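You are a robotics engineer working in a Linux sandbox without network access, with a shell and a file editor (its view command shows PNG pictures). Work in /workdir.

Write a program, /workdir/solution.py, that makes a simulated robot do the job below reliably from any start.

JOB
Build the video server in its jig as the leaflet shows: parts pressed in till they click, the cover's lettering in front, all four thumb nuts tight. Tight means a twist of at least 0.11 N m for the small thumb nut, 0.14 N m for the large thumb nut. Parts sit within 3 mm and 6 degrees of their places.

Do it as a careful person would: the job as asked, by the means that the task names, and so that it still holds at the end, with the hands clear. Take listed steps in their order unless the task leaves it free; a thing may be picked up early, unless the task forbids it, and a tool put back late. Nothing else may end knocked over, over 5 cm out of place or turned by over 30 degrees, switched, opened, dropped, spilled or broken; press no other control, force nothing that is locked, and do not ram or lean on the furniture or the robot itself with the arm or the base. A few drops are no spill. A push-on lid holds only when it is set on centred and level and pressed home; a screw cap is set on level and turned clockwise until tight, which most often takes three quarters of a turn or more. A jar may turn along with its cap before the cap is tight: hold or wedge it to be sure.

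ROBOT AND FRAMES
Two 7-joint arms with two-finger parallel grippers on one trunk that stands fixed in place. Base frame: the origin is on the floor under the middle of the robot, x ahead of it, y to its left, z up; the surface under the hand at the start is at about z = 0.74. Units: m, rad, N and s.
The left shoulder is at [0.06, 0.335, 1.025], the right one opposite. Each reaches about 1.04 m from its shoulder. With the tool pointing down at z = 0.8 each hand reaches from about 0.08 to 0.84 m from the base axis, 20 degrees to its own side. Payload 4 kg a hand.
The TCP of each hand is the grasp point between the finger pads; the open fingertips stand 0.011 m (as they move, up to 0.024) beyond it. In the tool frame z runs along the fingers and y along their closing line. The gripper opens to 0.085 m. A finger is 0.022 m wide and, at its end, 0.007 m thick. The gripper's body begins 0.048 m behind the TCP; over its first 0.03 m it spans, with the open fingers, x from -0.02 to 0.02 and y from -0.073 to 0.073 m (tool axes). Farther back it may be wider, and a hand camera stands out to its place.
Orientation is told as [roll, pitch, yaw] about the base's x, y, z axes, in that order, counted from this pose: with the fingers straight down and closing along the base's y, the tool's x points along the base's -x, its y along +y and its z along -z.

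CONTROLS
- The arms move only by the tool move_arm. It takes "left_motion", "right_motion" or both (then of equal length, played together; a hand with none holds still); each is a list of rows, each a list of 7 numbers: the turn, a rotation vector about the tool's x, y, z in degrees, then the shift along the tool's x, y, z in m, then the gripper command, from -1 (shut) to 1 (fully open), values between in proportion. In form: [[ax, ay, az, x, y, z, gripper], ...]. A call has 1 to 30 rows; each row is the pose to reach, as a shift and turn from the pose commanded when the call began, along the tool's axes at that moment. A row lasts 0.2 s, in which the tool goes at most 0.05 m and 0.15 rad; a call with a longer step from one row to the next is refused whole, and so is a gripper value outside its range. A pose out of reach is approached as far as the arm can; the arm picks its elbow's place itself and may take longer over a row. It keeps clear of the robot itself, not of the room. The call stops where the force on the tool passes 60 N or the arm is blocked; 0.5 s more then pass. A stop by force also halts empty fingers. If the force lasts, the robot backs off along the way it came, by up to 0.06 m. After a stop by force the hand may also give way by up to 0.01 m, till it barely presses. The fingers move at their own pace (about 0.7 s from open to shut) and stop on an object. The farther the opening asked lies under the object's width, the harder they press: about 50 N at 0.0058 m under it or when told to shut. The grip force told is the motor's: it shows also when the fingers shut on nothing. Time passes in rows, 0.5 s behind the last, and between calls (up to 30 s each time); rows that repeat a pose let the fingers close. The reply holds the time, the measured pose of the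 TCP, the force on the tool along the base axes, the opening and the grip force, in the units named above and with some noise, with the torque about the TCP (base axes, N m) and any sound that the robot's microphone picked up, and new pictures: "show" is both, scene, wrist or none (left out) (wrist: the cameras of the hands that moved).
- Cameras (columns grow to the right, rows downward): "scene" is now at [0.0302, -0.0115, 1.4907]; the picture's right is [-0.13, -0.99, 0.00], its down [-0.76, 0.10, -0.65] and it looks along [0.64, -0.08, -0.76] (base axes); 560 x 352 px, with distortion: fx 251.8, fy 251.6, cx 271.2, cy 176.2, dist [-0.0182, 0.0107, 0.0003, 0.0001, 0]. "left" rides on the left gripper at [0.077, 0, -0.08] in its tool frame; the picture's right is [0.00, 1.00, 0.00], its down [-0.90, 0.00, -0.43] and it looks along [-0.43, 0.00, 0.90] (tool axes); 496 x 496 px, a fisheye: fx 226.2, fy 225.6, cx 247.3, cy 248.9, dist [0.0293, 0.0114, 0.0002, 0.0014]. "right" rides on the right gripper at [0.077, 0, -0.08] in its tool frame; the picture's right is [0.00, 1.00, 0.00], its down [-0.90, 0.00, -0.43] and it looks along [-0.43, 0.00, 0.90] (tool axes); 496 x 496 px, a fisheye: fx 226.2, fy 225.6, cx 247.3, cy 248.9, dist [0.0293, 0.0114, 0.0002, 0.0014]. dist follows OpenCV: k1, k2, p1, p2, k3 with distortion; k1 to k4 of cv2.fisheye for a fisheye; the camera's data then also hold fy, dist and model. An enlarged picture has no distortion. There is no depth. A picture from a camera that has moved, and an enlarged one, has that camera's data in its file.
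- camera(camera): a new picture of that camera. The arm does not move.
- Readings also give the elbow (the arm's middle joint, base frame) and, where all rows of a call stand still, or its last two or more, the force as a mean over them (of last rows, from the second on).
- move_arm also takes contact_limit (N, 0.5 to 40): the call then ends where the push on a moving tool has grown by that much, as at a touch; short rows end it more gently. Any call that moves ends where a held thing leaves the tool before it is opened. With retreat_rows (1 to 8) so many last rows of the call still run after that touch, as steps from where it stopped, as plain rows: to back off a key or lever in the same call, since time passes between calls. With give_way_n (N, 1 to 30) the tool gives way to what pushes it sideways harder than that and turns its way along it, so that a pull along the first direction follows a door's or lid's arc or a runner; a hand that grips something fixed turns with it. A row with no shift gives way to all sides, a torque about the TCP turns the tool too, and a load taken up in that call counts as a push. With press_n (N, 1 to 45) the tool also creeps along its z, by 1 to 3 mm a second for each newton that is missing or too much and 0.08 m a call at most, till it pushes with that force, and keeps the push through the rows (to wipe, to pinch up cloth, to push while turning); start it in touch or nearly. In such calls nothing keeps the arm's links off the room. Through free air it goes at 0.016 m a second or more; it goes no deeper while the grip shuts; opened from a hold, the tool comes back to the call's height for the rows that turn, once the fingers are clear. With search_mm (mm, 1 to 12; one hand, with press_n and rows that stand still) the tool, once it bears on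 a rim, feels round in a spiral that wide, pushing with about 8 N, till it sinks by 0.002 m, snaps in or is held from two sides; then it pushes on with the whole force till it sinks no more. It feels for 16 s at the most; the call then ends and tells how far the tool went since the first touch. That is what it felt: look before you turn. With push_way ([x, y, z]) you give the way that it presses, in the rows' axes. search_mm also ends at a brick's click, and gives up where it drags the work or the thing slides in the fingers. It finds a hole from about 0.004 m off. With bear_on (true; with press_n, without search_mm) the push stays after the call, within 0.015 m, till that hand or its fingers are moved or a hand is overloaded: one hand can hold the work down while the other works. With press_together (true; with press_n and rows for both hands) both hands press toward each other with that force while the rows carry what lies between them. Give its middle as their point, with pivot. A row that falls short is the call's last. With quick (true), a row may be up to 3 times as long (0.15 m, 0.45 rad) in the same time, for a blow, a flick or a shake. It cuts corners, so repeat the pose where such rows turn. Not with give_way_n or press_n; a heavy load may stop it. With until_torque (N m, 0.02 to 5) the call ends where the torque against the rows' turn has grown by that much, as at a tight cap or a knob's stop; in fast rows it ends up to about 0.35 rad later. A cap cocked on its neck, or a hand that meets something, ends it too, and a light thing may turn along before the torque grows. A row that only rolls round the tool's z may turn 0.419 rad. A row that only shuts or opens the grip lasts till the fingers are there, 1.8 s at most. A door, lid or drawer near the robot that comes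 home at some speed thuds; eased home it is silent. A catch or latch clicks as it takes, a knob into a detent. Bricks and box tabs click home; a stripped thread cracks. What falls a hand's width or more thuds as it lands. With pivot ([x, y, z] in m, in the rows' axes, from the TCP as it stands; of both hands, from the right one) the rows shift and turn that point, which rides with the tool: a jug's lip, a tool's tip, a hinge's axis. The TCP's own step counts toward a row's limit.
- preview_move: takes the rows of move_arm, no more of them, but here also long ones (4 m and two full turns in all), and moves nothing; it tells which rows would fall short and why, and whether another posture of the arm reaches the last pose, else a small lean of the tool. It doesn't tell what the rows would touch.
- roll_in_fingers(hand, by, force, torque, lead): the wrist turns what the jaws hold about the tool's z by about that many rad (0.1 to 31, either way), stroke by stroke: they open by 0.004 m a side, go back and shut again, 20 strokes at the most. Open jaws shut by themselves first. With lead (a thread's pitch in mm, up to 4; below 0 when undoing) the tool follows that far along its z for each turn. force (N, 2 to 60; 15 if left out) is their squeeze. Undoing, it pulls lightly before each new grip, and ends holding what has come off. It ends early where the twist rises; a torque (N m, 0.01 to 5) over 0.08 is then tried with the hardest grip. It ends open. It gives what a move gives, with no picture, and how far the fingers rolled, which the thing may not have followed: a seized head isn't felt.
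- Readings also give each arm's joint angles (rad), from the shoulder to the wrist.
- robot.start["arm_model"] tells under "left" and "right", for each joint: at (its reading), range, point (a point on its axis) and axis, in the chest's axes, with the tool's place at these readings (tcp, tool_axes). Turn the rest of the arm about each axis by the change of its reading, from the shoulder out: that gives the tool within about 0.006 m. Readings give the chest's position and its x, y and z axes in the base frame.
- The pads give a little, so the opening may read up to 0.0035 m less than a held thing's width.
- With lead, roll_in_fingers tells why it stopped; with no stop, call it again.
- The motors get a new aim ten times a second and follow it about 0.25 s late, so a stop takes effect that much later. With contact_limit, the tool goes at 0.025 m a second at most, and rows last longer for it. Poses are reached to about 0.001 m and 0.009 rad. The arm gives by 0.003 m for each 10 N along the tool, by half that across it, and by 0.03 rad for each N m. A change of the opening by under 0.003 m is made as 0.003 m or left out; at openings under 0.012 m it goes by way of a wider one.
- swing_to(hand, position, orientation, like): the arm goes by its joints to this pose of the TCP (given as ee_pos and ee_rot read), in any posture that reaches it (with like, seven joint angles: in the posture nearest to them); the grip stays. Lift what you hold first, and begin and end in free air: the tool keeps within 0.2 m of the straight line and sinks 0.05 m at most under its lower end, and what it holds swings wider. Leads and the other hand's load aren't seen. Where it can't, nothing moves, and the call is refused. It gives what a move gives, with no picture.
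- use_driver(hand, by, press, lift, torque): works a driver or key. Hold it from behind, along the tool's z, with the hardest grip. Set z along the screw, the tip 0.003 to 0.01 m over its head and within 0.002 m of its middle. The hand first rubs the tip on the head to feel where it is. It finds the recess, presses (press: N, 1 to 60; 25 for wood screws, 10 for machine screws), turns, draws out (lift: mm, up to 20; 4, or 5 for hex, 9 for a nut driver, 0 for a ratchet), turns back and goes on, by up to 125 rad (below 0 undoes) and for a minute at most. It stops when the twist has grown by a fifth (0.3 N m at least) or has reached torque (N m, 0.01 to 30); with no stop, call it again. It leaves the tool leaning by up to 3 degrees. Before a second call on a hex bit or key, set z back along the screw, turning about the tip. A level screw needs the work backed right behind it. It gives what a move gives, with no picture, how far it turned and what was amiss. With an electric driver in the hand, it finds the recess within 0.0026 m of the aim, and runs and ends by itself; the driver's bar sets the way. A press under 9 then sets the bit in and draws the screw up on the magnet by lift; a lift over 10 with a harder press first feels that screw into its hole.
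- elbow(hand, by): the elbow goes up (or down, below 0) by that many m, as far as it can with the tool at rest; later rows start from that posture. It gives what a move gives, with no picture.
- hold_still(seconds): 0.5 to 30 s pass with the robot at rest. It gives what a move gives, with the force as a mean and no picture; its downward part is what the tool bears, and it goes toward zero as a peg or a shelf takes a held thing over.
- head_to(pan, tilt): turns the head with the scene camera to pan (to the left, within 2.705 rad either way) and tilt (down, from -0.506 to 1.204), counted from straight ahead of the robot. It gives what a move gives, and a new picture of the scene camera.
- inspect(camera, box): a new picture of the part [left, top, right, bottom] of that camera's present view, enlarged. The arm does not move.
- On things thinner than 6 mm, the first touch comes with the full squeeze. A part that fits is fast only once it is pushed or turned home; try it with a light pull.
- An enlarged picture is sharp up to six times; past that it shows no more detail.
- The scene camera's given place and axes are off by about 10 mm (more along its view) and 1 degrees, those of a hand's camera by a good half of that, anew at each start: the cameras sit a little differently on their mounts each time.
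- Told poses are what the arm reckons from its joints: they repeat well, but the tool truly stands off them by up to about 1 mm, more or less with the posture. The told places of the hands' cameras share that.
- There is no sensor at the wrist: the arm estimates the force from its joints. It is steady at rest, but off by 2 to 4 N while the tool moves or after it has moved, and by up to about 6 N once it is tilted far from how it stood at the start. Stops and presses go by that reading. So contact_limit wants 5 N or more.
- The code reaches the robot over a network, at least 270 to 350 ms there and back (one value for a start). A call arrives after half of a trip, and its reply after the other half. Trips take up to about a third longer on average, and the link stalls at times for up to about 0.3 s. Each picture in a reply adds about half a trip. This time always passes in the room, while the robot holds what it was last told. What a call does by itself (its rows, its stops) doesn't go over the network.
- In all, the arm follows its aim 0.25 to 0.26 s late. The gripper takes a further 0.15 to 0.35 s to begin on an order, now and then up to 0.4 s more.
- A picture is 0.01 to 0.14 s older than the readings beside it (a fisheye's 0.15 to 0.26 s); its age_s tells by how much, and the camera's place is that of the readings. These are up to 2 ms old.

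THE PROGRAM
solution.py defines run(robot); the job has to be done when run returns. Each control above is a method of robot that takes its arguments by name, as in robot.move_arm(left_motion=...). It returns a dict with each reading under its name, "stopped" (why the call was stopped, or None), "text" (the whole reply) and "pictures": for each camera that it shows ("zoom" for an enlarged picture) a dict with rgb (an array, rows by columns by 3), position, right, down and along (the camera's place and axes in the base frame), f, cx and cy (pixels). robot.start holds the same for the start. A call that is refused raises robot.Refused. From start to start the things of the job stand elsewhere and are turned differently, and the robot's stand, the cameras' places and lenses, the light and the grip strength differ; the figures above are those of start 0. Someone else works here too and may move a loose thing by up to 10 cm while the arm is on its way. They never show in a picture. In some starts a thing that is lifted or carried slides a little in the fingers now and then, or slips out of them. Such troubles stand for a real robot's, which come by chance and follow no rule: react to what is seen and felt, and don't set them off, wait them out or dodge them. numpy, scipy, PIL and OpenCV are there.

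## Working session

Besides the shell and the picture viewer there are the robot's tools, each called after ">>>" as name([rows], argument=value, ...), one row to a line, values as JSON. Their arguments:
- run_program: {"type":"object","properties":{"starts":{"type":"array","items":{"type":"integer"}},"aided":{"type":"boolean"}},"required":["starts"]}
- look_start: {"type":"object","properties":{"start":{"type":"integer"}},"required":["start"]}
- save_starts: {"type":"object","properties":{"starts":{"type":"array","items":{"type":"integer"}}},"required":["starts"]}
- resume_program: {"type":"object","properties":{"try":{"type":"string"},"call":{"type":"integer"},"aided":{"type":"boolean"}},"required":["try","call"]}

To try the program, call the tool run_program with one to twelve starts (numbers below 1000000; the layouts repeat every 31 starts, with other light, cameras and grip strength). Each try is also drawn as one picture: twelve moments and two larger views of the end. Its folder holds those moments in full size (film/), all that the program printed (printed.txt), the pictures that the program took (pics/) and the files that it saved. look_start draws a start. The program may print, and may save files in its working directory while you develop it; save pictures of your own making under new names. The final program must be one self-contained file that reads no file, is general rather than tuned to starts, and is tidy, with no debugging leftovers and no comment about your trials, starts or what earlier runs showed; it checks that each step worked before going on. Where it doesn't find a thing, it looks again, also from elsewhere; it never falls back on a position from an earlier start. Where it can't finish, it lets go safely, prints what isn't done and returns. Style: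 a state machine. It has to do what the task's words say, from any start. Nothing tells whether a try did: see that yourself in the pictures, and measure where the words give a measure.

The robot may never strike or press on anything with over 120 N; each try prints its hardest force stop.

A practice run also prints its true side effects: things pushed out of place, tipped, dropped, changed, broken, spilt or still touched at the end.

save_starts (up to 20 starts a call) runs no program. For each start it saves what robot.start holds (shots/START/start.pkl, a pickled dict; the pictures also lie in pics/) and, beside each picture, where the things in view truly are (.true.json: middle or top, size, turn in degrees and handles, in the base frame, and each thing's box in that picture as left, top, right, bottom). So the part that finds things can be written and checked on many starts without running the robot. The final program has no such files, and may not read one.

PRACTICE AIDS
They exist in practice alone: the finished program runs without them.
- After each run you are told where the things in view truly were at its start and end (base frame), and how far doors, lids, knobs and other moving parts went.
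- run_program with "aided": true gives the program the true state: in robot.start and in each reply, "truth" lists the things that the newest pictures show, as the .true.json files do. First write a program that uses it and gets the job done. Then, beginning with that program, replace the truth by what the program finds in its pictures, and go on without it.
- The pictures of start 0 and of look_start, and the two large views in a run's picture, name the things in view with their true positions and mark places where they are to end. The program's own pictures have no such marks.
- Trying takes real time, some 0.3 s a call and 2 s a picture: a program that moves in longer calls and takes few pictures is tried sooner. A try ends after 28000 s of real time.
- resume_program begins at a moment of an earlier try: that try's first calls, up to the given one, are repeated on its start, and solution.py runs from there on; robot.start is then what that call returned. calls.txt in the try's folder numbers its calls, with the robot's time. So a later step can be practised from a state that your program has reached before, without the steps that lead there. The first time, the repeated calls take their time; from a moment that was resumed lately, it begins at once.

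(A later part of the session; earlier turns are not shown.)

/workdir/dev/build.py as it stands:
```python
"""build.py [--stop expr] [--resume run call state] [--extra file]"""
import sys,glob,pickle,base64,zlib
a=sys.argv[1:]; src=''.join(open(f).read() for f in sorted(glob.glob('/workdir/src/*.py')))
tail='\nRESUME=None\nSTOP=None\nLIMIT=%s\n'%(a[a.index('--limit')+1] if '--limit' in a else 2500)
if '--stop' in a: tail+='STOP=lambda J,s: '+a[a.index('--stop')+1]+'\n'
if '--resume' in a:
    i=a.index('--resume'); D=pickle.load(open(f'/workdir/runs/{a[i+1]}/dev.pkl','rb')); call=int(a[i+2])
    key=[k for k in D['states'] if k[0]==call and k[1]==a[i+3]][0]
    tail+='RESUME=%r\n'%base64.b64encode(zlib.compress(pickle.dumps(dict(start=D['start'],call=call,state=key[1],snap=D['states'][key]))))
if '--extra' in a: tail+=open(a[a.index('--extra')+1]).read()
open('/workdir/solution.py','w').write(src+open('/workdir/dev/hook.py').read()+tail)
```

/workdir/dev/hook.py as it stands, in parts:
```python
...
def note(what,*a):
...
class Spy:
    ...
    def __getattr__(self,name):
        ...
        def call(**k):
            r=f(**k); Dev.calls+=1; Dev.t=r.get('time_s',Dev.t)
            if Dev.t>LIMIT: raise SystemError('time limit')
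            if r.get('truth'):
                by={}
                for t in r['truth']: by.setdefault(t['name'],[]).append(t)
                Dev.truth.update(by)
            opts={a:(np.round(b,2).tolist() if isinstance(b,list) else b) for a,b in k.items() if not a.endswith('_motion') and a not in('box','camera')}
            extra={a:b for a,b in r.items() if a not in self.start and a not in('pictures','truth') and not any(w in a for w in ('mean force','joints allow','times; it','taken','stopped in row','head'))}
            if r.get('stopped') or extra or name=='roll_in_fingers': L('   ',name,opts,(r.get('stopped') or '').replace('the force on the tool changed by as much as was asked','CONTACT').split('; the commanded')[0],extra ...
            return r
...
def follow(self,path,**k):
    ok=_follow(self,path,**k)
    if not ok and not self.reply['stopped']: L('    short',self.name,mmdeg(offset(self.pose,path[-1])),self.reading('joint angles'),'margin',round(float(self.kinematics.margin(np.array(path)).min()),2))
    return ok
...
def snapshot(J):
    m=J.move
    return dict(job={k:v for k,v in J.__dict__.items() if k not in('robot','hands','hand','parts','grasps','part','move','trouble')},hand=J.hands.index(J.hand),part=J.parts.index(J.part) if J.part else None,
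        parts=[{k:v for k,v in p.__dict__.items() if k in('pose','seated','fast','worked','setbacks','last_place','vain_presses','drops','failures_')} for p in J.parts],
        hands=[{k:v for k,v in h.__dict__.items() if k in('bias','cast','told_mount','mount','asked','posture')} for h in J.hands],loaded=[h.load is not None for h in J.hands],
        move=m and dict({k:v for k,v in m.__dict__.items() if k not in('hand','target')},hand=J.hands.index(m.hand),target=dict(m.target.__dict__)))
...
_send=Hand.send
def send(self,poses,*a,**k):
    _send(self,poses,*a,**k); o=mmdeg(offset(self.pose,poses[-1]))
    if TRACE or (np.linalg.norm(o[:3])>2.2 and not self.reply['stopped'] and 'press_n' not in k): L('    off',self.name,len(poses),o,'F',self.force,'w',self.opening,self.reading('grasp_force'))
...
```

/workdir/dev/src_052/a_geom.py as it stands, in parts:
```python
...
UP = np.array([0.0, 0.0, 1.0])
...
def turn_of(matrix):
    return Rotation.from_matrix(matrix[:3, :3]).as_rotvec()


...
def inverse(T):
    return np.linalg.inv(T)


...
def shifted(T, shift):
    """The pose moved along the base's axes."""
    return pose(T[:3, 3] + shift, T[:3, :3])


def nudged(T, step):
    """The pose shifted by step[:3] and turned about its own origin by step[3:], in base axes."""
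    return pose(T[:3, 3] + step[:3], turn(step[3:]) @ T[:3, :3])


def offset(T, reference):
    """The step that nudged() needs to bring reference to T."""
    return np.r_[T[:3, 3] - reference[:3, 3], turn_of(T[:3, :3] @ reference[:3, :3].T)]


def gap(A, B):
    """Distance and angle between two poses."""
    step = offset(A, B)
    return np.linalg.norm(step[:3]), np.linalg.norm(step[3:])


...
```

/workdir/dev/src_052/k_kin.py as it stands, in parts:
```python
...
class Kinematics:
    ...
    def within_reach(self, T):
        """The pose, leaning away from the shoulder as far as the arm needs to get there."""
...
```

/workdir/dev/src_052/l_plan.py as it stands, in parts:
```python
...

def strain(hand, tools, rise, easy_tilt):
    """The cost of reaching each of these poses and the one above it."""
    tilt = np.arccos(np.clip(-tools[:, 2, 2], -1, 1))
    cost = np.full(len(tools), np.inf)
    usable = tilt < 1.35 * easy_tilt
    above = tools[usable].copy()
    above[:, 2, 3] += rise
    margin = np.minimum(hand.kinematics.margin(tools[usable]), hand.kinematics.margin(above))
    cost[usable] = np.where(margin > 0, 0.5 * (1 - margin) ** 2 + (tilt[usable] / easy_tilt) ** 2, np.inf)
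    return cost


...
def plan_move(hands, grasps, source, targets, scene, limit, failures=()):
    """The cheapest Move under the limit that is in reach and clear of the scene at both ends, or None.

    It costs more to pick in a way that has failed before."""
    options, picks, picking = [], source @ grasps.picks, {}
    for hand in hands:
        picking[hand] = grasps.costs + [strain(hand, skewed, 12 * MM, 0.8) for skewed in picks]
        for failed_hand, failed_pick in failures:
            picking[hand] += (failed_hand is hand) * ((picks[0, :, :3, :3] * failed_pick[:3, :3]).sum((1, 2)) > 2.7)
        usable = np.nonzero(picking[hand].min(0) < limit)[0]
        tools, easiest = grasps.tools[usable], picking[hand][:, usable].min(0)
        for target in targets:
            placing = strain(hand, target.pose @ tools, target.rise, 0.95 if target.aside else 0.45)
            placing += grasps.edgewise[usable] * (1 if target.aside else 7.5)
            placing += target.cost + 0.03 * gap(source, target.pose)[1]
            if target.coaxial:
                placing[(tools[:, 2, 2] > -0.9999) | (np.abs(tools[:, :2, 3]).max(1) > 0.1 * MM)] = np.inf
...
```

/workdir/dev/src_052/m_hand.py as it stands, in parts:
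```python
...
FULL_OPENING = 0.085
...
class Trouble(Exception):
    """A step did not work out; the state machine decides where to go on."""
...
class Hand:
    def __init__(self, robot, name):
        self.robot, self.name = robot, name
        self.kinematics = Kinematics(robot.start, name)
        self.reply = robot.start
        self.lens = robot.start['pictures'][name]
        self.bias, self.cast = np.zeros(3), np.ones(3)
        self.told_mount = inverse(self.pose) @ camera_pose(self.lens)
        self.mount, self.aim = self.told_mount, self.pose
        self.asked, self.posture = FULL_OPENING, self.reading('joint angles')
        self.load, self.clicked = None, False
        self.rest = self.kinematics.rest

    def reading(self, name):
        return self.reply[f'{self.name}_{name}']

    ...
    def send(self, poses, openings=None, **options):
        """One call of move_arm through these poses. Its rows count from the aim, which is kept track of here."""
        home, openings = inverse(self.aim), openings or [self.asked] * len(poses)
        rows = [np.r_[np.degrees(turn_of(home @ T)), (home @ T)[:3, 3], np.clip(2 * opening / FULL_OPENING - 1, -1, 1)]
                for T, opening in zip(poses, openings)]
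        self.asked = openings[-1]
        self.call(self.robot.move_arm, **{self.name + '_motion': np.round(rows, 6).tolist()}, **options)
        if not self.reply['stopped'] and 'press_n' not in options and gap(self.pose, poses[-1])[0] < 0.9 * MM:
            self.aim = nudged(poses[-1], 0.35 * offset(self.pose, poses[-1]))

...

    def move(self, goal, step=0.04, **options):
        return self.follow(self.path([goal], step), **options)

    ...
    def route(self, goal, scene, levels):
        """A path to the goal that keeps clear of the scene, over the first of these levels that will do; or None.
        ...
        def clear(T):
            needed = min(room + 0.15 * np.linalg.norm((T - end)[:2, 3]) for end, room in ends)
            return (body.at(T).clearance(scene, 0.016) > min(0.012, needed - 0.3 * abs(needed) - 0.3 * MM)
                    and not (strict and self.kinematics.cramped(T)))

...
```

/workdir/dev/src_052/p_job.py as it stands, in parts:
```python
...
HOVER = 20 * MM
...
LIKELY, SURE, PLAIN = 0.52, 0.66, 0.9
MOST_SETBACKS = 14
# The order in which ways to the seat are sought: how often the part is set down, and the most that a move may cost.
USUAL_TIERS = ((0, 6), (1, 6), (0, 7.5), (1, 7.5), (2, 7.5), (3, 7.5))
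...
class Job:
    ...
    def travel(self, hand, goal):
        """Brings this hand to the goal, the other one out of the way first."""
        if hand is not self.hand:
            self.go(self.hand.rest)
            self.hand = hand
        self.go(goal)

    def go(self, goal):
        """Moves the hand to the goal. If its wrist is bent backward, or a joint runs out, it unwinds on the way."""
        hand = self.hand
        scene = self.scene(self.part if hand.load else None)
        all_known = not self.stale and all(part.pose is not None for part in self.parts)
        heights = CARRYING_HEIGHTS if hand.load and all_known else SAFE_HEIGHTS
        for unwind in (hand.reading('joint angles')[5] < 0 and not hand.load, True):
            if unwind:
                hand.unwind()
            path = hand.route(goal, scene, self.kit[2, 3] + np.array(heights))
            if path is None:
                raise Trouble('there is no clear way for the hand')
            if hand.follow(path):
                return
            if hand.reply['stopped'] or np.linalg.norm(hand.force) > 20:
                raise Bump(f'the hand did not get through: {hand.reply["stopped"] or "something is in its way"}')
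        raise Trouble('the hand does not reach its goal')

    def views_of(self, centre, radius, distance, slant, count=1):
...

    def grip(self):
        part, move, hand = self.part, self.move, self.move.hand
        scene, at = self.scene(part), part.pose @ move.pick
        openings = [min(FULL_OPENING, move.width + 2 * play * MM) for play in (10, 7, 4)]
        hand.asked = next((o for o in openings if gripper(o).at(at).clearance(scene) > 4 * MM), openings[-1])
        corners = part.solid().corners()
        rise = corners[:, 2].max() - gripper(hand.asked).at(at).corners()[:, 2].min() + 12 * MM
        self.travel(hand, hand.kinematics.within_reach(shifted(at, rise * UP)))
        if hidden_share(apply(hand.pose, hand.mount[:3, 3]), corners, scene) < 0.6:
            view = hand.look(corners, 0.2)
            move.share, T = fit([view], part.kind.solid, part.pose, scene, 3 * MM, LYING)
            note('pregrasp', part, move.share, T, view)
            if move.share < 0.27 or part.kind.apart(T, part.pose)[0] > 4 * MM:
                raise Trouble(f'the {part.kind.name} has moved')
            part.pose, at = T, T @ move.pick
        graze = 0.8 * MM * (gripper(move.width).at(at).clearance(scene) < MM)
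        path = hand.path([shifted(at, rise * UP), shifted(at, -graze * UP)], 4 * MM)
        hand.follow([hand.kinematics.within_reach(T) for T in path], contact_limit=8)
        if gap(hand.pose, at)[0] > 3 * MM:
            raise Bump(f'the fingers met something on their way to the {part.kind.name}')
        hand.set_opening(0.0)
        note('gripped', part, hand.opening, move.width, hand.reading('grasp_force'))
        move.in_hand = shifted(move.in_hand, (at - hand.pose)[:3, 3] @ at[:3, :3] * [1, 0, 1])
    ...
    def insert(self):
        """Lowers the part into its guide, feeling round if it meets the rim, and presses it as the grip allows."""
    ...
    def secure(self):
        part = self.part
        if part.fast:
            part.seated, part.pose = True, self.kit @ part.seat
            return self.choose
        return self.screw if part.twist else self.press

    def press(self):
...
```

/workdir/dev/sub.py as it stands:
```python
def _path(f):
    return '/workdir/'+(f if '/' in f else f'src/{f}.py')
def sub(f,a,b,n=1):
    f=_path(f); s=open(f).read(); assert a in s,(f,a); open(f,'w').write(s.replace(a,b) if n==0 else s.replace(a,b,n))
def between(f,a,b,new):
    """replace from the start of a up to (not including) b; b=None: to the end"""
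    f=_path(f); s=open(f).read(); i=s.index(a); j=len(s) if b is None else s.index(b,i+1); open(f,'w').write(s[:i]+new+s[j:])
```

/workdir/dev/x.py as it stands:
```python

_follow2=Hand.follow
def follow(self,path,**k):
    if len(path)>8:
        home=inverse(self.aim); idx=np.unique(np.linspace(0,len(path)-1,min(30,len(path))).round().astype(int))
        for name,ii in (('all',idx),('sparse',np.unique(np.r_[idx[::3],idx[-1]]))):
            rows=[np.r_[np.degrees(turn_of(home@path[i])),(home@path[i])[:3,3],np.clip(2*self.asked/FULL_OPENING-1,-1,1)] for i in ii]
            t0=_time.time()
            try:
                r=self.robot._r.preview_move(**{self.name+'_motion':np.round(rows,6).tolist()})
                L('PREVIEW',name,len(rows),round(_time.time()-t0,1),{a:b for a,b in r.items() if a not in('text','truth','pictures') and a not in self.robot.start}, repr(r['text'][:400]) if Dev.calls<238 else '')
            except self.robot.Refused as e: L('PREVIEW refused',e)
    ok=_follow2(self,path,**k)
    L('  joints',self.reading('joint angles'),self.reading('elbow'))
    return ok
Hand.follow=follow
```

>>> resume_program(try="053_start23", call=235, aided=true)

```text
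start 23: the program ran to its end; ended at 831 s after 77 calls; force stops 0; side effects: nv power is still touched; picture: runs/054_start23/film.png
truly, at the start (base frame, m): main board middle [0.73, -0.14, 0.766], turned -90.0 degrees; server cover middle [0.74, 0.065, 0.804], turned -90.0 degrees; small thumb nut middle [0.58, -0.02, 0.753], turned -90.0 degrees; small thumb nut middle [0.566, 0.03, 0.753], turned 58.0 degrees; heat sink middle [0.696, -0.271, 0.76], turned 138.0 degrees; memory module middle [0.635, 0.01, 0.763], turned -90.0 degrees; network card middle [0.595, 0.122, 0.753], turned 82.0 degrees; power block middle [0.626, 0.185, 0.758], turned -24.0 degrees; cooling fan middle [0.602, -0.438, 0.753], turned 1.0 degrees; disk cage middle [0.73, -0.35, 0.763], turned -90.0 degrees; small disk middle [0.735, -0.43, 0.783], turned -90.0 degrees; small disk middle [0.735, -0.49, 0.783], turned -90.0 degrees; large thumb nut middle [0.6, -0.325, 0.754], turned -90.0 degrees; large thumb nut middle [0.6, -0.375, 0.754], turned -90.0 degrees; server chassis middle [0.58, -0.17, 0.797], turned -90.0 degrees; server kit board middle [0.655, -0.17, 0.749], turned -90.0 degrees
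truly, at the end (base frame, m): main board middle [0.579, -0.136, 0.766], turned -90.0 degrees; server cover middle [0.74, 0.065, 0.804], turned -90.0 degrees; small thumb nut middle [0.612, -0.176, 0.765], turned -136.0 degrees; small thumb nut middle [0.548, -0.1, 0.765], turned 30.0 degrees; heat sink middle [0.696, -0.271, 0.76], turned 137.0 degrees; memory module middle [0.635, 0.01, 0.763], turned -90.0 degrees; network card middle [0.595, 0.122, 0.753], turned 82.0 degrees; power block middle [0.543, 0.082, 0.767], turned 79.0 degrees; cooling fan middle [0.602, -0.438, 0.753], turned 1.0 degrees; disk cage middle [0.73, -0.35, 0.763], turned -90.0 degrees; small disk middle [0.735, -0.43, 0.783], turned -90.0 degrees; small disk middle [0.735, -0.49, 0.783], turned -90.0 degrees; large thumb nut middle [0.6, -0.325, 0.754], turned -90.0 degrees; large thumb nut middle [0.6, -0.375, 0.754], turned -90.0 degrees; server chassis middle [0.58, -0.17, 0.797], turned -90.0 degrees; server kit board middle [0.655, -0.17, 0.749], turned -90.0 degrees
Trouble: it found no way there; nothing moved
Trouble: it found no way there; nothing moved
Trouble: it found no way there; nothing moved
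Trouble: it found no way there; nothing moved
Trouble: it found no way there; nothing moved
Trouble: it found no way there; nothing moved
*k); o=mmdeg(offset(self.pose,poses[-1]))
    ~~~~~^^^^^^^^^^^^^^^^^^^
  File "solution.py", line 1255, in send
    self.call(self.robot.move_arm, **{self.name + '_motion': np.round(rows, 6).tolist()}, **options)
    ~~~~~~~~~^^^^^^^^^^^^^^^^^^^^^^^^^^^^^^^^^^^^^^^^^^^^^^^^^^^^^^^^^^^^^^^^^^^^^^^^^^^^^^^^^^^^^^^
  File "solution.py", line 1260, in call
    self.reply = control(**arguments)
                 ~~~~~~~^^^^^^^^^^^^^
  File "solution.py", line 2172, in call
    if Dev.t>LIMIT: raise SystemError('time limit')
                    ^^^^^^^^^^^^^^^^^^^^^^^^^^^^^^^
SystemError: time limit

seated 3 calls 282 pics 5 cpu 5
```

```bash
cd /workdir && N=34 W=520 dev/lr 054_start23 235 272 'PREVIEW|joints|plan|short left|TROUBLE' | grep -v '^\[24[4-9]'
```

```text
[236 0s] # plan power block left tool [ 0.   20.3  27.72] z [ 0.   -0.87 -0.5 ] y [-1. -0.  0.] w 32.0 aside [ 10.   200.    -0.01] tilts [30, 60]
[236 0s] PREVIEW all 30 1.5 {'every row is in reach': ''} 'every row is in reach'
[236 0s] PREVIEW sparse 11 0.4 {'every row is in reach': ''} 'every row is in reach'
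[238 732s]   joints [0.113, 0.726, 0.075, 1.859, -1.223, 0.391, -1.335] [0.3381, 0.3042, 1.339]
[241 736s]   joints [0.075, 0.78, 0.023, 1.864, -1.34, 0.356, -1.189] [0.356, 0.3131, 1.3241]
[243 739s]   joints [0.101, 0.75, 0.054, 1.869, -1.297, 0.367, -1.253] [0.3473, 0.306, 1.3319]
[243 739s] PREVIEW all 25 0.9 {'left hand would fall short': 'row 19, 20, 21, 22, 23, 24, 25 (row 19: joint 7 at its end (1 is at the shoulder); short by 0.003 m and 0.07 rad; another posture of the arm reaches the last pose)'} 
[243 739s] PREVIEW sparse 9 0.8 {'left hand would fall short': 'row 7, 8, 9 (row 7: joint 7 at its end (1 is at the shoulder); short by 0.003 m and 0.07 rad; another posture of the arm reaches the last pose)'} 
[250 757s]   joints [0.665, 0.927, 0.958, 1.89, -1.634, 0.988, -1.192] [0.3319, 0.1269, 1.2731]
[253 760s]   joints [0.641, 0.949, 0.934, 1.892, -1.667, 0.995, -1.161] [0.3411, 0.1299, 1.266]
[254 763s]   joints [0.627, 0.972, 0.909, 1.901, -1.712, 0.991, -1.115] [0.349, 0.131, 1.258]
[256 766s]   joints [0.649, 0.876, 0.949, 1.887, -1.583, 0.99, -1.22] [0.3248, 0.139, 1.2901]
[256 766s] PREVIEW all 29 0.4 {'every row is in reach': ''} 
[256 766s] PREVIEW sparse 11 0.4 {'every row is in reach': ''} 
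[257 774s]   joints [0.948, 1.187, 1.002, 1.023, -0.424, 1.417, -0.737] [0.2961, 0.016, 1.1772]
[259 775s] PREVIEW all 19 0.5 {'every row is in reach': ''} 
[259 775s] PREVIEW sparse 7 0.4 {'every row is in reach': ''} 
[260 781s]   joints [0.365, 0.625, 0.424, 1.995, -1.347, 0.586, 0.595] [0.294, 0.2472, 1.3641]
```

```bash
cd /workdir && for f in runs/04[017]_*/log.txt; do awk -v f=${f:5:13} '/ == /{s=$0; sub(/.*== /,"",s)} /out of reach/{r=$0; sub(/.*can.: /,"",r); gsub(/ \(1 is at the shoulder\)/,"",r)} /    short /{x=$0; sub(/ +short/,"",x); print f, s, "|", substr(r,1,75), "|", substr(x,1,150)}' $f; done | cut -c1-270; grep -c 'out of reach' runs/04[017]_*/log.txt | grep -v ':0' | tr '\n' ' '; grep -n 'follow(\|\.move(\|unwind' src/*.py | cut -c1-170
```

```text
040_start14/l insert server cover |  | [503 1266s] left [ 0.9   0.36  5.   -0.33 -0.16 -0.09] [0.696, 0.922, 0.236, 0.995, -0.325, 1.185, -2.016] margin 1.0
040_start2/lo insert server cover |  | [927 2245s] left [ 0.67  0.97  5.22 -0.44  0.04 -0.19] [0.902, 1.0, 0.771, 1.009, -0.78, 1.318, -1.794] margin 1.0
040_start2/lo insert server cover |  | [929 2249s] left [-1.4  -1.9  -5.2   0.57  0.    0.  ] [0.904, 0.983, 0.78, 0.972, -0.759, 1.361, -1.822] margin 1.0
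041_start64/l insert small thumb nut |  | [207 590s] left [-0.23 -0.    5.33  0.1  -0.16  0.12] [0.67, 1.155, 0.126, 0.717, -0.119, 1.271, 2.035] margin 1.0
041_start71/l align power block | 'row 16 (row 16: joint 6, 7 at its end; short by 0.002 m and 0.07 rad)'} | [235 684s] left [ -1.92   0.79   5.89  -2.17 -22.82  -8.85] [0.3, 1.337, 1.077, 1.237, -1.468, 2.049, -3.058] margin 0.03
041_start71/l align power block | 'row 1 (row 1: joint 6, 7 at its end; short by 0.019 m and 0.0 rad)'} | [236 685s] left [  -2.7     0.6  -206.6    -0.01   -0.33    0.16] [0.307, 1.3, 1.082, 1.26, -1.445, 2.059, -3.056] margin 1.0
041_start72/l insert small thumb nut |  | [134 368s] left [ 0.27 -0.33  5.39 -0.1   0.18  0.09] [0.857, 1.222, 0.792, 0.735, -0.752, 1.382, -0.873] margin 1.0
041_start72/l insert small thumb nut |  | [136 372s] left [-0.2   1.3  -5.   -0.04 -0.16  0.06] [0.855, 1.197, 0.794, 0.723, -0.737, 1.412, -0.881] margin 1.0
047_start102/ align power block | 'row 16 (row 16: joint 6, 7 at its end; short by 0.001 m and 0.07 rad)'} | [235 700s] left [ -1.63   0.74   6.3   -1.98 -22.76  -8.92] [0.302, 1.337, 1.079, 1.237, -1.466, 2.049, -3.06] margin 0.05
047_start102/ align power block | 'row 1 (row 1: joint 6, 7 at its end; short by 0.024 m and 0.0 rad)'} | [236 702s] left [  -1.3     0.2  -209.79    0.08   -0.15   -0.11] [0.305, 1.309, 1.082, 1.246, -1.449, 2.058, -3.065] margin 1.0
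047_start93/l grip power block |  | [237 756s] left [ 1.66  4.02 18.96 -1.71 -3.86  0.53] [1.04, 1.513, 1.389, 1.272, -0.449, 1.203, -1.606] margin 0.21
047_start93/l recover power block |  | [239 759s] left [  0.1   -5.1  -19.9    1.75   3.55  -0.59] [1.03, 1.504, 1.384, 1.225, -0.41, 1.262, -1.574] margin 0.53
047_start99/l grip small disk |  | [749 2146s] right [ 4.5  -1.96 15.82  1.57 -0.88 -0.16] [0.457, 1.229, -0.716, 0.805, 1.312, 1.271, 1.731] margin 1.0
047_start99/l grip small disk |  | [750 2148s] right [ -2.8    8.   -15.5   -1.35   1.14   0.49] [0.581, 1.112, -0.733, 0.375, 1.227, 1.58, 2.119] margin 0.17
047_start99/l grip small disk |  | [752 2159s] right [ 3.1  -1.66 13.92  1.77 -0.87 -0.27] [0.508, 1.187, -0.518, 0.817, 1.134, 1.185, 1.754] margin 1.0
047_start99/l recover small disk |  | [754 2161s] right [ -4.9    4.   -12.9   -1.34   0.92   0.37] [0.531, 1.182, -0.522, 0.763, 1.112, 1.248, 1.812] margin 1.0
047_start99/l grip small disk |  | [766 2194s] left [ 0.85 -5.07 17.78  1.01 -1.23  0.52] [0.36, 0.908, -0.133, 1.36, 0.232, 0.284, 2.773] margin 1.0
047_start99/l recover small disk |  | [768 2196s] left [ -0.9    6.   -18.6   -1.13   1.27  -0.41] [0.286, 0.897, -0.232, 1.351, 0.316, 0.332, 2.737] margin 1.0
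runs/041_start71/log.txt:2 runs/047_start102/log.txt:2 src/m_hand.py:81:    def follow(self, path, **options):
src/m_hand.py:93:        return self.follow(self.path([goal], step), **options)
src/m_hand.py:96:        return self.move(self.kinematics.within_reach(shifted(self.pose, height * UP)), step)
src/m_hand.py:100:        self.move(shifted(self.pose, -depth * UP), step=5 * MM, contact_limit=6)
src/m_hand.py:142:            self.move(goal, 0.01)
src/m_hand.py:152:    def unwind(self):
src/p_job.py:161:        """Moves the hand to the goal. If its wrist is bent backward, or a joint runs out, it unwinds on the way."""
src/p_job.py:166:        for unwind in (hand.reading('joint angles')[5] < 0 and not hand.load, True):
src/p_job.py:167:            if unwind:
src/p_job.py:168:                hand.unwind()
src/p_job.py:172:            if hand.follow(path):
src/p_job.py:220:        hand.move(shifted(touch, -8 * MM * UP), step=MM, contact_limit=6)
src/p_job.py:223:        hand.move(shifted(touch, 20 * MM * UP))
src/p_job.py:267:            if not hand.move(shifted(start, MM * UP), step=3 * MM, contact_limit=8):
src/p_job.py:291:            hand.move(hand.rest)
src/p_job.py:420:        hand.follow([hand.kinematics.within_reach(T) for T in path], contact_limit=8)
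src/p_job.py:431:        if not hand.move(hand.kinematics.within_reach(shifted(at, 12 * MM * UP)), step=4 * MM, contact_limit=pull):
src/p_job.py:433:                hand.move(at)
src/p_job.py:462:                hand.move(shifted(home, -6 * MM * UP), step=2.5 * MM, contact_limit=7)
src/p_job.py:542:        hand.move(shifted(touch, -8 * MM * UP), step=2 * MM, contact_limit=6)
```

```bash
cd /workdir && export OMP_NUM_THREADS=1 OPENBLAS_NUM_THREADS=1 && python - <<'E'
import sys; sys.path.insert(0,'dev')
from sub import *
sub('m_hand',"        self.load, self.clicked = None, False\n","        self.load, self.clicked, self.barred = None, False, []\n")
between('m_hand',"    def send(self","        if not self.reply['stopped'] and 'press_n'",
'''    def rows(self, poses, openings):
        """The argument that takes the tool through these poses. Rows count from the aim."""
        home = inverse(self.aim)
        rows = [np.r_[np.degrees(turn_of(home @ T)), (home @ T)[:3, 3], np.clip(2 * opening / FULL_OPENING - 1, -1, 1)]
                for T, opening in zip(poses, openings)]
        return {self.name + '_motion': np.round(rows, 6).tolist()}

    def send(self, poses, openings=None, **options):
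        """One call of move_arm through these poses, after which the aim is brought up to date."""
        openings = openings or [self.asked] * len(poses)
        self.asked = openings[-1]
        self.call(self.robot.move_arm, **self.rows(poses, openings), **options)
''')
sub('m_hand',"    def move(self, goal, step=0.04, **options):",
'''    def retrace(self, path):
        """Goes back along a path from where the tool fell short on it."""
        nearest = np.argmin([np.dot(gap(T, self.pose), (3, 1)) for T in path])
        self.follow(path[nearest::-1])

    def reaches(self, goals):
        """Whether the joints would get through these goals from their present posture, by the robot's own preview."""
        path = self.path(goals)
        poses = [self.kinematics.within_reach(T) for T in path[::-math.ceil(len(path) / 20)][::-1]]
        return 'fall short' not in self.robot.preview_move(**self.rows(poses, [self.asked] * len(poses)))['text']

    def move(self, goal, step=0.04, **options):''')
between('l_plan',"def strain(","    tilt = np.arccos",
'''def turned_like(tools, T):
    """Which of these poses are turned within about 30 degrees of T."""
    return (tools[:, :3, :3] * T[:3, :3]).sum((1, 2)) > 2.7


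def strain(hand, tools, rise, easy_tilt):
    """The cost of reaching each of these poses and the one above it. Those like a barred one cost more."""
''')
sub('l_plan',"(tilt[usable] / easy_tilt) ** 2, np.inf)\n    return cost\n","(tilt[usable] / easy_tilt) ** 2, np.inf)\n    return cost + 5 * sum(turned_like(tools, T) for T in hand.barred)\n")
sub('l_plan',"(failed_hand is hand) * ((picks[0, :, :3, :3] * failed_pick[:3, :3]).sum((1, 2)) > 2.7)","(failed_hand is hand) * turned_like(picks[0], failed_pick)")
sub('p_job',"            path = hand.route(goal, scene, self.kit[2, 3] + np.array(heights))\n","            start, path = hand.aim, hand.route(goal, scene, self.kit[2, 3] + np.array(heights))\n")
sub('p_job',"""or "something is in its way"}')\n""","""or "something is in its way"}')\n            hand.retrace([start] + path)\n""")
sub('p_job','''    def grip(self):
''','''    def grip(self):
        """Hovers over the part and takes it, unless a joint would run out on the way to its target."""
''')
sub('p_job',"""        self.travel(hand, hand.kinematics.within_reach(shifted(at, rise * UP)))
""","""        self.travel(hand, hand.kinematics.within_reach(shifted(at, rise * UP)))
        home, lift = move.target.pose @ inverse(move.in_hand), (move.target.rise + HOVER) * UP
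        if len(hand.barred) < 3 and not hand.reaches([at, shifted(at, lift), shifted(home, lift), home]):
            note('barred', part, home)
            hand.barred.append(home)
            self.move = None
            return self.judge
""")
sub('p_job',"""            part.seated, part.pose = True, self.kit @ part.seat
""","""            part.seated, part.pose = True, self.kit @ part.seat
            for hand in self.hands:
                hand.barred.clear()
""")
sub('dev/hook.py',"'asked','posture')","'asked','posture','barred')")
sub('dev/hook.py',"'stopped in row','head')","'stopped in row','head','every row')")
E
grep -n -A4 'def gap' src/a_geom.py; python dev/final.py /tmp/s.py; python dev/build.py --resume 053_start23 235 plan --limit 1300 --stop "J.parts[4].seated"
```

```text
71:def gap(A, B):
72-    """Distance and angle between two poses."""
73-    step = offset(A, B)
74-    return np.linalg.norm(step[:3]), np.linalg.norm(step[3:])
75-
2123 lines
```

>>> resume_program(try="053_start23", call=235, aided=true)

```text
start 23: the program ran to its end; ended at 919 s after 98 calls; force stops 0; side effects: none; picture: runs/055_start23/film.png
truly, at the start (base frame, m): main board middle [0.73, -0.14, 0.766], turned -90.0 degrees; server cover middle [0.74, 0.065, 0.804], turned -90.0 degrees; small thumb nut middle [0.58, -0.02, 0.753], turned -90.0 degrees; small thumb nut middle [0.566, 0.03, 0.753], turned 58.0 degrees; heat sink middle [0.696, -0.271, 0.76], turned 138.0 degrees; memory module middle [0.635, 0.01, 0.763], turned -90.0 degrees; network card middle [0.595, 0.122, 0.753], turned 82.0 degrees; power block middle [0.626, 0.185, 0.758], turned -24.0 degrees; cooling fan middle [0.602, -0.438, 0.753], turned 1.0 degrees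; disk cage middle [0.73, -0.35, 0.763], turned -90.0 degrees; small disk middle [0.735, -0.43, 0.783], turned -90.0 degrees; small disk middle [0.735, -0.49, 0.783], turned -90.0 degrees; large thumb nut middle [0.6, -0.325, 0.754], turned -90.0 degrees; large thumb nut middle [0.6, -0.375, 0.754], turned -90.0 degrees; server chassis middle [0.58, -0.17, 0.797], turned -90.0 degrees; server kit board middle [0.655, -0.17, 0.749], turned -90.0 degrees
truly, at the end (base frame, m): main board middle [0.579, -0.136, 0.766], turned -90.0 degrees; server cover middle [0.74, 0.065, 0.804], turned -90.0 degrees; small thumb nut middle [0.612, -0.176, 0.765], turned -136.0 degrees; small thumb nut middle [0.548, -0.1, 0.765], turned 30.0 degrees; memory module middle [0.635, 0.01, 0.763], turned -90.0 degrees; network card middle [0.571, -0.179, 0.78], turned 90.0 degrees; power block middle [0.587, -0.095, 0.773], turned -90.0 degrees; cooling fan middle [0.602, -0.438, 0.753], turned 1.0 degrees; disk cage middle [0.73, -0.35, 0.763], turned -90.0 degrees; small disk middle [0.735, -0.43, 0.783], turned -90.0 degrees; small disk middle [0.735, -0.49, 0.783], turned -90.0 degrees; large thumb nut middle [0.6, -0.325, 0.754], turned -90.0 degrees; large thumb nut middle [0.6, -0.375, 0.754], turned -90.0 degrees; server chassis middle [0.58, -0.17, 0.797], turned -90.0 degrees; server kit board middle [0.655, -0.17, 0.749], turned -90.0 degrees; server leaflet middle [0.928, -0.227, 0.873], turned -90.0 degrees
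seated 5 calls 333 pics 16 cpu 13
```

```bash
cd /workdir && export OMP_NUM_THREADS=1 OPENBLAS_NUM_THREADS=1 && N=34 W=220 dev/lr 055_start23 235 340 'barred|plan|short|TROUBLE|down|check|preview'; printf '\nHand.reaches=lambda self,goals: True\n' > dev/x.py; python dev/build.py --resume 053_start23 235 plan --limit 1200 --stop "J.parts[3].seated" --extra dev/x.py
```

```text
[236 0s] # plan power block left tool [ 0.   20.3  27.72] z [ 0.   -0.87 -0.5 ] y [-1. -0.  0.] w 32.0 aside [ 10.   200.    -0.01] tilts [30, 60]
[239 731s]     preview_move {}  {'left hand would fall short': 'row 11, 12, 13, 14 (row 11: joint 7 at its end (1 is at the shoulder); short by 0.015 m and 0.262 rad; another posture of the arm reaches the last pose)'}
[239 731s] # barred power block [590.69  49.54 775.68  90.73 -90.73  52.38]
[239 731s] # plan power block left tool [ 0.   20.3  27.72] z [ 0.   -0.87 -0.5 ] y [-1. -0.  0.] w 32.0 aside [ 10.   200.    -0.01] tilts [30, 60]
[241 733s]     preview_move {}  {'left hand would fall short': 'row 11, 12 (row 11: joint 5, 7 at its end (1 is at the shoulder); short by 0.007 m and 0.14 rad; another posture of the arm reaches the last pose)'}
[241 733s] # barred power block [ 573.11   19.09  775.68 -139.3   -37.33  -80.43]
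[241 733s] # plan power block left tool [ 0.   20.3  27.72] z [ 0.   -0.87 -0.5 ] y [-1. -0.  0.] w 32.0 aside [-140.    300.     -8.01] tilts [30, 60]
[243 735s]     preview_move {}  {'left hand would fall short': 'row 10, 11 (row 10: joint 6, 7 at its end (1 is at the shoulder); short by 0.017 m and 0.227 rad; another posture of the arm reaches the last pose)'}
[243 735s] # barred power block [ 458.85  140.26  767.7    31.29 -116.78   18.07]
[243 735s] # plan power block left tool [ 0.   19.5  41.11] z [ 0.   -0.87 -0.5 ] y [1. 0. 0.] w 32.0 aside [ 10.   200.    -0.01] tilts [30, 60]
[255 762s] # down power block [-0.37  0.28 -0.38  0.14 -0.38  0.16] F [-0.6  0.4  5.4] w 0.032
[263 777s] # plan power block right tool [ 0.    0.   39.91] z [ 0. -0. -1.] y [-1. -0.  0.] w 32.0  [ 8.  76.  11.6] tilts [0, 0]
[278 811s] # down power block [ 0.23  0.75  2.29  0.16 -0.03 -0.17] F [-0.4 -1.3  0.3] w 0.032
[285 820s] # check power block 0.82 [ 0.05 -0.48 -0.5  -0.81 -0.02  0.03] err [ 0.66  0.07 -0.95] tilt 1/0
[292 836s] # plan network card left tool [ 0.   20.16 36.68] z [ 0.   -0.92 -0.38] y [-1. -0.  0.] w 44.0 aside [-30.   300.    -0.02] tilts [22, 68]
[304 862s] # down network card [-0.14 -0.37 -2.62 -0.14 -0.16  0.21] F [0.3 3.9 2.1] w 0.0439
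[312 879s] # plan network card right tool [-0.    0.   41.01] z [ 0.  0. -1.] y [0. 1. 0.] w 10.0  [-8.  -8.  11.6] tilts [0, 0]
[325 907s] # down network card [ 0.92  0.2   4.92 -0.06 -0.3  -0.02] F [ 1.1 -0.4  1. ] w 0.0099
[333 918s] # check network card 0.64 [ 0.28 -0.25 -0.36 -0.23  0.3  -0.44] err [ 0.15  0.35 -0.86] tilt 0/1
```

>>> resume_program(try="053_start23", call=235, aided=true)

```text
start 23: the program ran to its end; ended at 888 s after 74 calls; force stops 0; side effects: none; picture: runs/056_start23/film.png
truly, at the start (base frame, m): main board middle [0.73, -0.14, 0.766], turned -90.0 degrees; server cover middle [0.74, 0.065, 0.804], turned -90.0 degrees; small thumb nut middle [0.58, -0.02, 0.753], turned -90.0 degrees; small thumb nut middle [0.566, 0.03, 0.753], turned 58.0 degrees; heat sink middle [0.696, -0.271, 0.76], turned 138.0 degrees; memory module middle [0.635, 0.01, 0.763], turned -90.0 degrees; network card middle [0.595, 0.122, 0.753], turned 82.0 degrees; power block middle [0.626, 0.185, 0.758], turned -24.0 degrees; cooling fan middle [0.602, -0.438, 0.753], turned 1.0 degrees; disk cage middle [0.73, -0.35, 0.763], turned -90.0 degrees; small disk middle [0.735, -0.43, 0.783], turned -90.0 degrees; small disk middle [0.735, -0.49, 0.783], turned -90.0 degrees; large thumb nut middle [0.6, -0.325, 0.754], turned -90.0 degrees; large thumb nut middle [0.6, -0.375, 0.754], turned -90.0 degrees; server chassis middle [0.58, -0.17, 0.797], turned -90.0 degrees; server kit board middle [0.655, -0.17, 0.749], turned -90.0 degrees
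truly, at the end (base frame, m): main board middle [0.579, -0.136, 0.766], turned -90.0 degrees; server cover middle [0.74, 0.065, 0.804], turned -90.0 degrees; small thumb nut middle [0.612, -0.176, 0.765], turned -136.0 degrees; small thumb nut middle [0.548, -0.1, 0.765], turned 30.0 degrees; heat sink middle [0.696, -0.271, 0.76], turned 137.0 degrees; memory module middle [0.635, 0.01, 0.763], turned -90.0 degrees; network card middle [0.595, 0.122, 0.753], turned 82.0 degrees; power block middle [0.587, -0.095, 0.773], turned 90.0 degrees; cooling fan middle [0.602, -0.438, 0.753], turned 1.0 degrees; disk cage middle [0.73, -0.35, 0.763], turned -90.0 degrees; small disk middle [0.735, -0.43, 0.783], turned -90.0 degrees; small disk middle [0.735, -0.49, 0.783], turned -90.0 degrees; large thumb nut middle [0.6, -0.325, 0.754], turned -90.0 degrees; large thumb nut middle [0.6, -0.375, 0.754], turned -90.0 degrees; server chassis middle [0.58, -0.17, 0.797], turned -90.0 degrees; server kit board middle [0.655, -0.17, 0.749], turned -90.0 degrees
Trouble: it found no way there; nothing moved
Trouble: it found no way there; nothing moved
seated 4 calls 307 pics 11 cpu 8
```

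```bash
cd /workdir && N=44 W=200 dev/lr 056_start23 235 440 'barred|plan|    short|TROUBLE|down|check|swing'
```

```text
[236 0s] # plan power block left tool [ 0.   20.3  27.72] z [ 0.   -0.87 -0.5 ] y [-1. -0.  0.] w 32.0 aside [ 10.   200.    -0.01] tilts [30, 60]
[244 744s]     short left [-49.14  53.47   4.96   8.53 -25.21 -12.35] [0.351, 0.995, 0.609, 1.822, -1.559, 1.403, -3.063] margin 0.12
[245 746s]     short left [-73.62 -91.35  16.51 -44.56  75.8   81.24] [0.351, 0.993, 0.609, 1.822, -1.559, 1.403, -3.063] margin 0.12
[246 747s]     short left [   0.2    -0.2  -221.13   -0.      0.     -0.  ] [0.365, 0.995, 0.634, 1.824, -1.564, 1.421, -3.068] margin 0.64
[246 747s] !! TROUBLE it found no way there; nothing moved
[247 748s]     short left [ -1.2    0.3  -11.3   -0.08  -0.37  -0.09] [0.38, 0.993, 0.66, 1.834, -1.574, 1.44, -3.06] margin 0.51
[248 750s]     short left [-50.14  53.67  12.76   8.5  -25.66 -12.36] [0.368, 0.983, 0.639, 1.834, -1.564, 1.422, -3.061] margin 0.49
[250 752s]     short left [  -0.6     0.2  -211.53   -0.04   -0.58    0.14] [0.403, 0.991, 0.698, 1.843, -1.585, 1.468, -3.058] margin 0.64
[250 752s] !! TROUBLE it found no way there; nothing moved
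[251 754s]     short left [ 0.6  -0.8  -7.9   0.08 -0.35 -0.44] [0.407, 0.976, 0.702, 1.841, -1.574, 1.468, -3.065] margin 0.48
[256 764s] # down power block [-1.02  0.28  0.48  0.1   0.3  -0.02] F [0.8 1.9 2.9] w 0.032
[264 781s] # plan power block left tool [ 0.   23.77 29.72] z [ 0.   -0.87 -0.5 ] y [-1. -0.  0.] w 32.0 aside [ 10.   200.    -0.01] tilts [30, 60]
[271 804s]     short left [-48.74  52.57   7.29   8.31 -25.64 -12.35] [0.323, 0.976, 0.574, 1.826, -1.541, 1.381, -3.058] margin 0.15
[279 833s] # down power block [-0.13 -0.28 -3.33 -0.46  0.15  0.1 ] F [-0.2  6.4  4.9] w 0.032
[287 848s] # plan power block right tool [ 0.    0.   39.91] z [ 0. -0. -1.] y [1. 0. 0.] w 32.0  [ 8.  76.  11.6] tilts [0, 0]
[300 878s] # down power block [ 0.06  0.54  3.41  0.11 -0.06 -0.07] F [1.3 0.  2.8] w 0.032
[307 887s] # check power block 0.81 [ 0.2  -0.53 -0.4  -1.05 -0.15  0.12] err [ 0.71 -0.01 -0.85] tilt 1/0
```

```bash
cd /workdir && export OMP_NUM_THREADS=1 OPENBLAS_NUM_THREADS=1 && python - <<'E'
import sys; sys.path.insert(0,'dev')
from sub import *
between('m_hand',"        nearest = np.argmin([np.dot(gap(T, self.pose)","\n    def reaches",
'''        nearest = np.argmin([np.dot(gap(T, self.pose), (3, 1)) for T in path])
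        back = path[max(nearest - 1, 0)::-1]
        self.follow([nudged(self.pose, offset(back[0], self.pose) / 2)] + back)
''')
sub('p_job',"len(hand.barred) < 3 and","len(hand.barred) < MOST_REHEARSALS and")
sub('p_job',"MOST_SETBACKS = 14\n","MOST_SETBACKS, MOST_REHEARSALS = 14, 6\n")
E
python dev/final.py /tmp/s.py; sed -n 55,75p src/a_geom.py; python dev/build.py --resume 053_start23 235 plan --limit 1200 --stop "J.parts[3].seated" --extra dev/x.py
```

```text
2124 lines

def shifted(T, shift):
    """The pose moved along the base's axes."""
    return pose(T[:3, 3] + shift, T[:3, :3])


def nudged(T, step):
    """The pose shifted by step[:3] and turned about its own origin by step[3:], in base axes."""
    return pose(T[:3, 3] + step[:3], turn(step[3:]) @ T[:3, :3])


def offset(T, reference):
    """The step that nudged() needs to bring reference to T."""
    return np.r_[T[:3, 3] - reference[:3, 3], turn_of(T[:3, :3] @ reference[:3, :3].T)]


def gap(A, B):
    """Distance and angle between two poses."""
    step = offset(A, B)
    return np.linalg.norm(step[:3]), np.linalg.norm(step[3:])
```

>>> resume_program(try="053_start23", call=235, aided=true)

```text
start 23: the program ran to its end; ended at 1032 s after 128 calls; force stops 0; side effects: none; picture: runs/057_start23/film.png
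truly, at the start (base frame, m): main board middle [0.73, -0.14, 0.766], turned -90.0 degrees; server cover middle [0.74, 0.065, 0.804], turned -90.0 degrees; small thumb nut middle [0.58, -0.02, 0.753], turned -90.0 degrees; small thumb nut middle [0.566, 0.03, 0.753], turned 58.0 degrees; heat sink middle [0.696, -0.271, 0.76], turned 138.0 degrees; memory module middle [0.635, 0.01, 0.763], turned -90.0 degrees; network card middle [0.595, 0.122, 0.753], turned 82.0 degrees; power block middle [0.626, 0.185, 0.758], turned -24.0 degrees; cooling fan middle [0.602, -0.438, 0.753], turned 1.0 degrees; disk cage middle [0.73, -0.35, 0.763], turned -90.0 degrees; small disk middle [0.735, -0.43, 0.783], turned -90.0 degrees; small disk middle [0.735, -0.49, 0.783], turned -90.0 degrees; large thumb nut middle [0.6, -0.325, 0.754], turned -90.0 degrees; large thumb nut middle [0.6, -0.375, 0.754], turned -90.0 degrees; server chassis middle [0.58, -0.17, 0.797], turned -90.0 degrees; server kit board middle [0.655, -0.17, 0.749], turned -90.0 degrees
truly, at the end (base frame, m): main board middle [0.579, -0.136, 0.766], turned -90.0 degrees; server cover middle [0.74, 0.065, 0.804], turned -90.0 degrees; small thumb nut middle [0.612, -0.176, 0.765], turned -136.0 degrees; small thumb nut middle [0.548, -0.1, 0.765], turned 30.0 degrees; heat sink middle [0.696, -0.271, 0.76], turned 137.0 degrees; memory module middle [0.635, 0.01, 0.763], turned -90.0 degrees; network card middle [0.595, 0.122, 0.753], turned 82.0 degrees; power block middle [0.587, -0.095, 0.773], turned -90.0 degrees; cooling fan middle [0.602, -0.438, 0.753], turned 1.0 degrees; disk cage middle [0.73, -0.35, 0.763], turned -90.0 degrees; small disk middle [0.735, -0.43, 0.783], turned -90.0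 degrees; small disk middle [0.735, -0.49, 0.783], turned -90.0 degrees; large thumb nut middle [0.6, -0.325, 0.754], turned -90.0 degrees; large thumb nut middle [0.6, -0.375, 0.754], turned -90.0 degrees; server chassis middle [0.58, -0.17, 0.797], turned -90.0 degrees; server kit board middle [0.655, -0.17, 0.749], turned -90.0 degrees
Trouble: the power block left the fingers
seated 4 calls 363 pics 30 cpu 55
```

```bash
cd /workdir && N=44 W=200 dev/lr 057_start23 235 440 'barred|plan|    short|TROUBLE|down|check|swing'
```

```text
[236 0s] # plan power block left tool [ 0.   20.3  27.72] z [ 0.   -0.87 -0.5 ] y [-1. -0.  0.] w 32.0 aside [ 10.   200.    -0.01] tilts [30, 60]
[244 744s]     short left [-48.94  53.22   8.07   8.21 -25.67 -12.8 ] [0.318, 0.977, 0.559, 1.819, -1.534, 1.37, -3.058] margin 0.12
[247 757s]     swing_to {'hand': 'left', 'position': [0.36, 0.36, 1.03], 'orientation': [0.0, 0.0, 1.2], 'like': [-0.47, 0.02, -0.37, 1.89, 0.0, 1.22, 2.04]} stopped (left hand): the held thing left t
[252 769s] # down power block [-0.1   0.03 -6.02  0.18 -0.    0.01] F [0.7 4.6 0.7] w 0.0
[252 769s] !! TROUBLE the power block left the fingers
[323 946s] # plan power block left tool [ 0.   20.3  27.72] z [ 0.   -0.87 -0.5 ] y [-1. -0.  0.] w 32.0 aside [-140.    300.     -8.01] tilts [30, 60]
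[336 974s] # down power block [ 0.43 -0.17 -2.25 -0.05 -0.02 -0.04] F [ 1.   1.1 -0.5] w 0.032
[344 993s] # plan power block right tool [ 0.    0.   39.91] z [ 0. -0. -1.] y [1. 0. 0.] w 32.0  [ 8.  76.  11.6] tilts [0, 0]
[356 1023s] # down power block [ 0.11 -0.66 -0.56 -0.04 -0.1   0.14] F [ 0.8 -1.8  0.3] w 0.032
[363 1032s] # check power block 0.81 [ 0.05 -0.56 -0.59 -1.33  0.01  0.23] err [ 0.58 -0.02 -1.04] tilt 1/0
```

```bash
cd /workdir && export OMP_NUM_THREADS=1 OPENBLAS_NUM_THREADS=1 && python - <<'E'
import sys; sys.path.insert(0,'dev')
from sub import *
sub('p_job','''"""Moves the hand to the goal. If its wrist is bent backward, or a joint runs out, it unwinds on the way."""''',
'''"""Moves the hand to the goal, or back again if a joint runs out.

        An empty hand then unwinds and tries once more. It also unwinds first if its wrist is bent backward."""''')
sub('p_job',"for unwind in (hand.reading('joint angles')[5] < 0 and not hand.load, True):","for unwind in (False,) if hand.load else (hand.reading('joint angles')[5] < 0, True):")
sub('p_job',"        raise Trouble('the hand does not reach its goal')","        hand.barred.append(goal)\n        raise Trouble('the hand does not reach its goal')")
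E
python dev/final.py /tmp/s.py; python dev/build.py --resume 053_start23 235 plan --limit 1200 --stop "J.parts[3].seated" --extra dev/x.py; N=8 W=150 dev/lr 047_start102 215 240 'plan'
```

```text
2127 lines
[227 673s] # plan power block left tool [ 1.63 25.72 26.23] z [-0.07 -0.86 -0.5 ] y [-1.    0.06  0.03] w 32.0 aside [-30.   250.    -0.04] tilts [30,
```

>>> resume_program(try="053_start23", call=235, aided=true)

```text
start 23: the program ran to its end; ended at 1062 s after 132 calls; force stops 0; side effects: none; picture: runs/058_start23/film.png
truly, at the start (base frame, m): main board middle [0.73, -0.14, 0.766], turned -90.0 degrees; server cover middle [0.74, 0.065, 0.804], turned -90.0 degrees; small thumb nut middle [0.58, -0.02, 0.753], turned -90.0 degrees; small thumb nut middle [0.566, 0.03, 0.753], turned 58.0 degrees; heat sink middle [0.696, -0.271, 0.76], turned 138.0 degrees; memory module middle [0.635, 0.01, 0.763], turned -90.0 degrees; network card middle [0.595, 0.122, 0.753], turned 82.0 degrees; power block middle [0.626, 0.185, 0.758], turned -24.0 degrees; cooling fan middle [0.602, -0.438, 0.753], turned 1.0 degrees; disk cage middle [0.73, -0.35, 0.763], turned -90.0 degrees; small disk middle [0.735, -0.43, 0.783], turned -90.0 degrees; small disk middle [0.735, -0.49, 0.783], turned -90.0 degrees; large thumb nut middle [0.6, -0.325, 0.754], turned -90.0 degrees; large thumb nut middle [0.6, -0.375, 0.754], turned -90.0 degrees; server chassis middle [0.58, -0.17, 0.797], turned -90.0 degrees; server kit board middle [0.655, -0.17, 0.749], turned -90.0 degrees
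truly, at the end (base frame, m): main board middle [0.579, -0.136, 0.766], turned -90.0 degrees; server cover middle [0.74, 0.065, 0.804], turned -90.0 degrees; small thumb nut middle [0.612, -0.176, 0.765], turned -136.0 degrees; small thumb nut middle [0.548, -0.1, 0.765], turned 30.0 degrees; heat sink middle [0.696, -0.271, 0.76], turned 137.0 degrees; memory module middle [0.635, 0.01, 0.763], turned -90.0 degrees; network card middle [0.595, 0.122, 0.753], turned 82.0 degrees; power block middle [0.587, -0.095, 0.773], turned -90.0 degrees; cooling fan middle [0.602, -0.438, 0.753], turned 1.0 degrees; disk cage middle [0.73, -0.35, 0.763], turned -90.0 degrees; small disk middle [0.735, -0.43, 0.783], turned -90.0 degrees; small disk middle [0.735, -0.49, 0.783], turned -90.0 degrees; large thumb nut middle [0.6, -0.325, 0.754], turned -90.0 degrees; large thumb nut middle [0.6, -0.375, 0.754], turned -90.0 degrees; server chassis middle [0.58, -0.17, 0.797], turned -90.0 degrees; server kit board middle [0.655, -0.17, 0.749], turned -90.0 degrees
Trouble: the hand does not reach its goal
Trouble: the hand does not reach its goal
Trouble: the hand does not reach its goal
seated 4 calls 367 pics 27 cpu 72
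```

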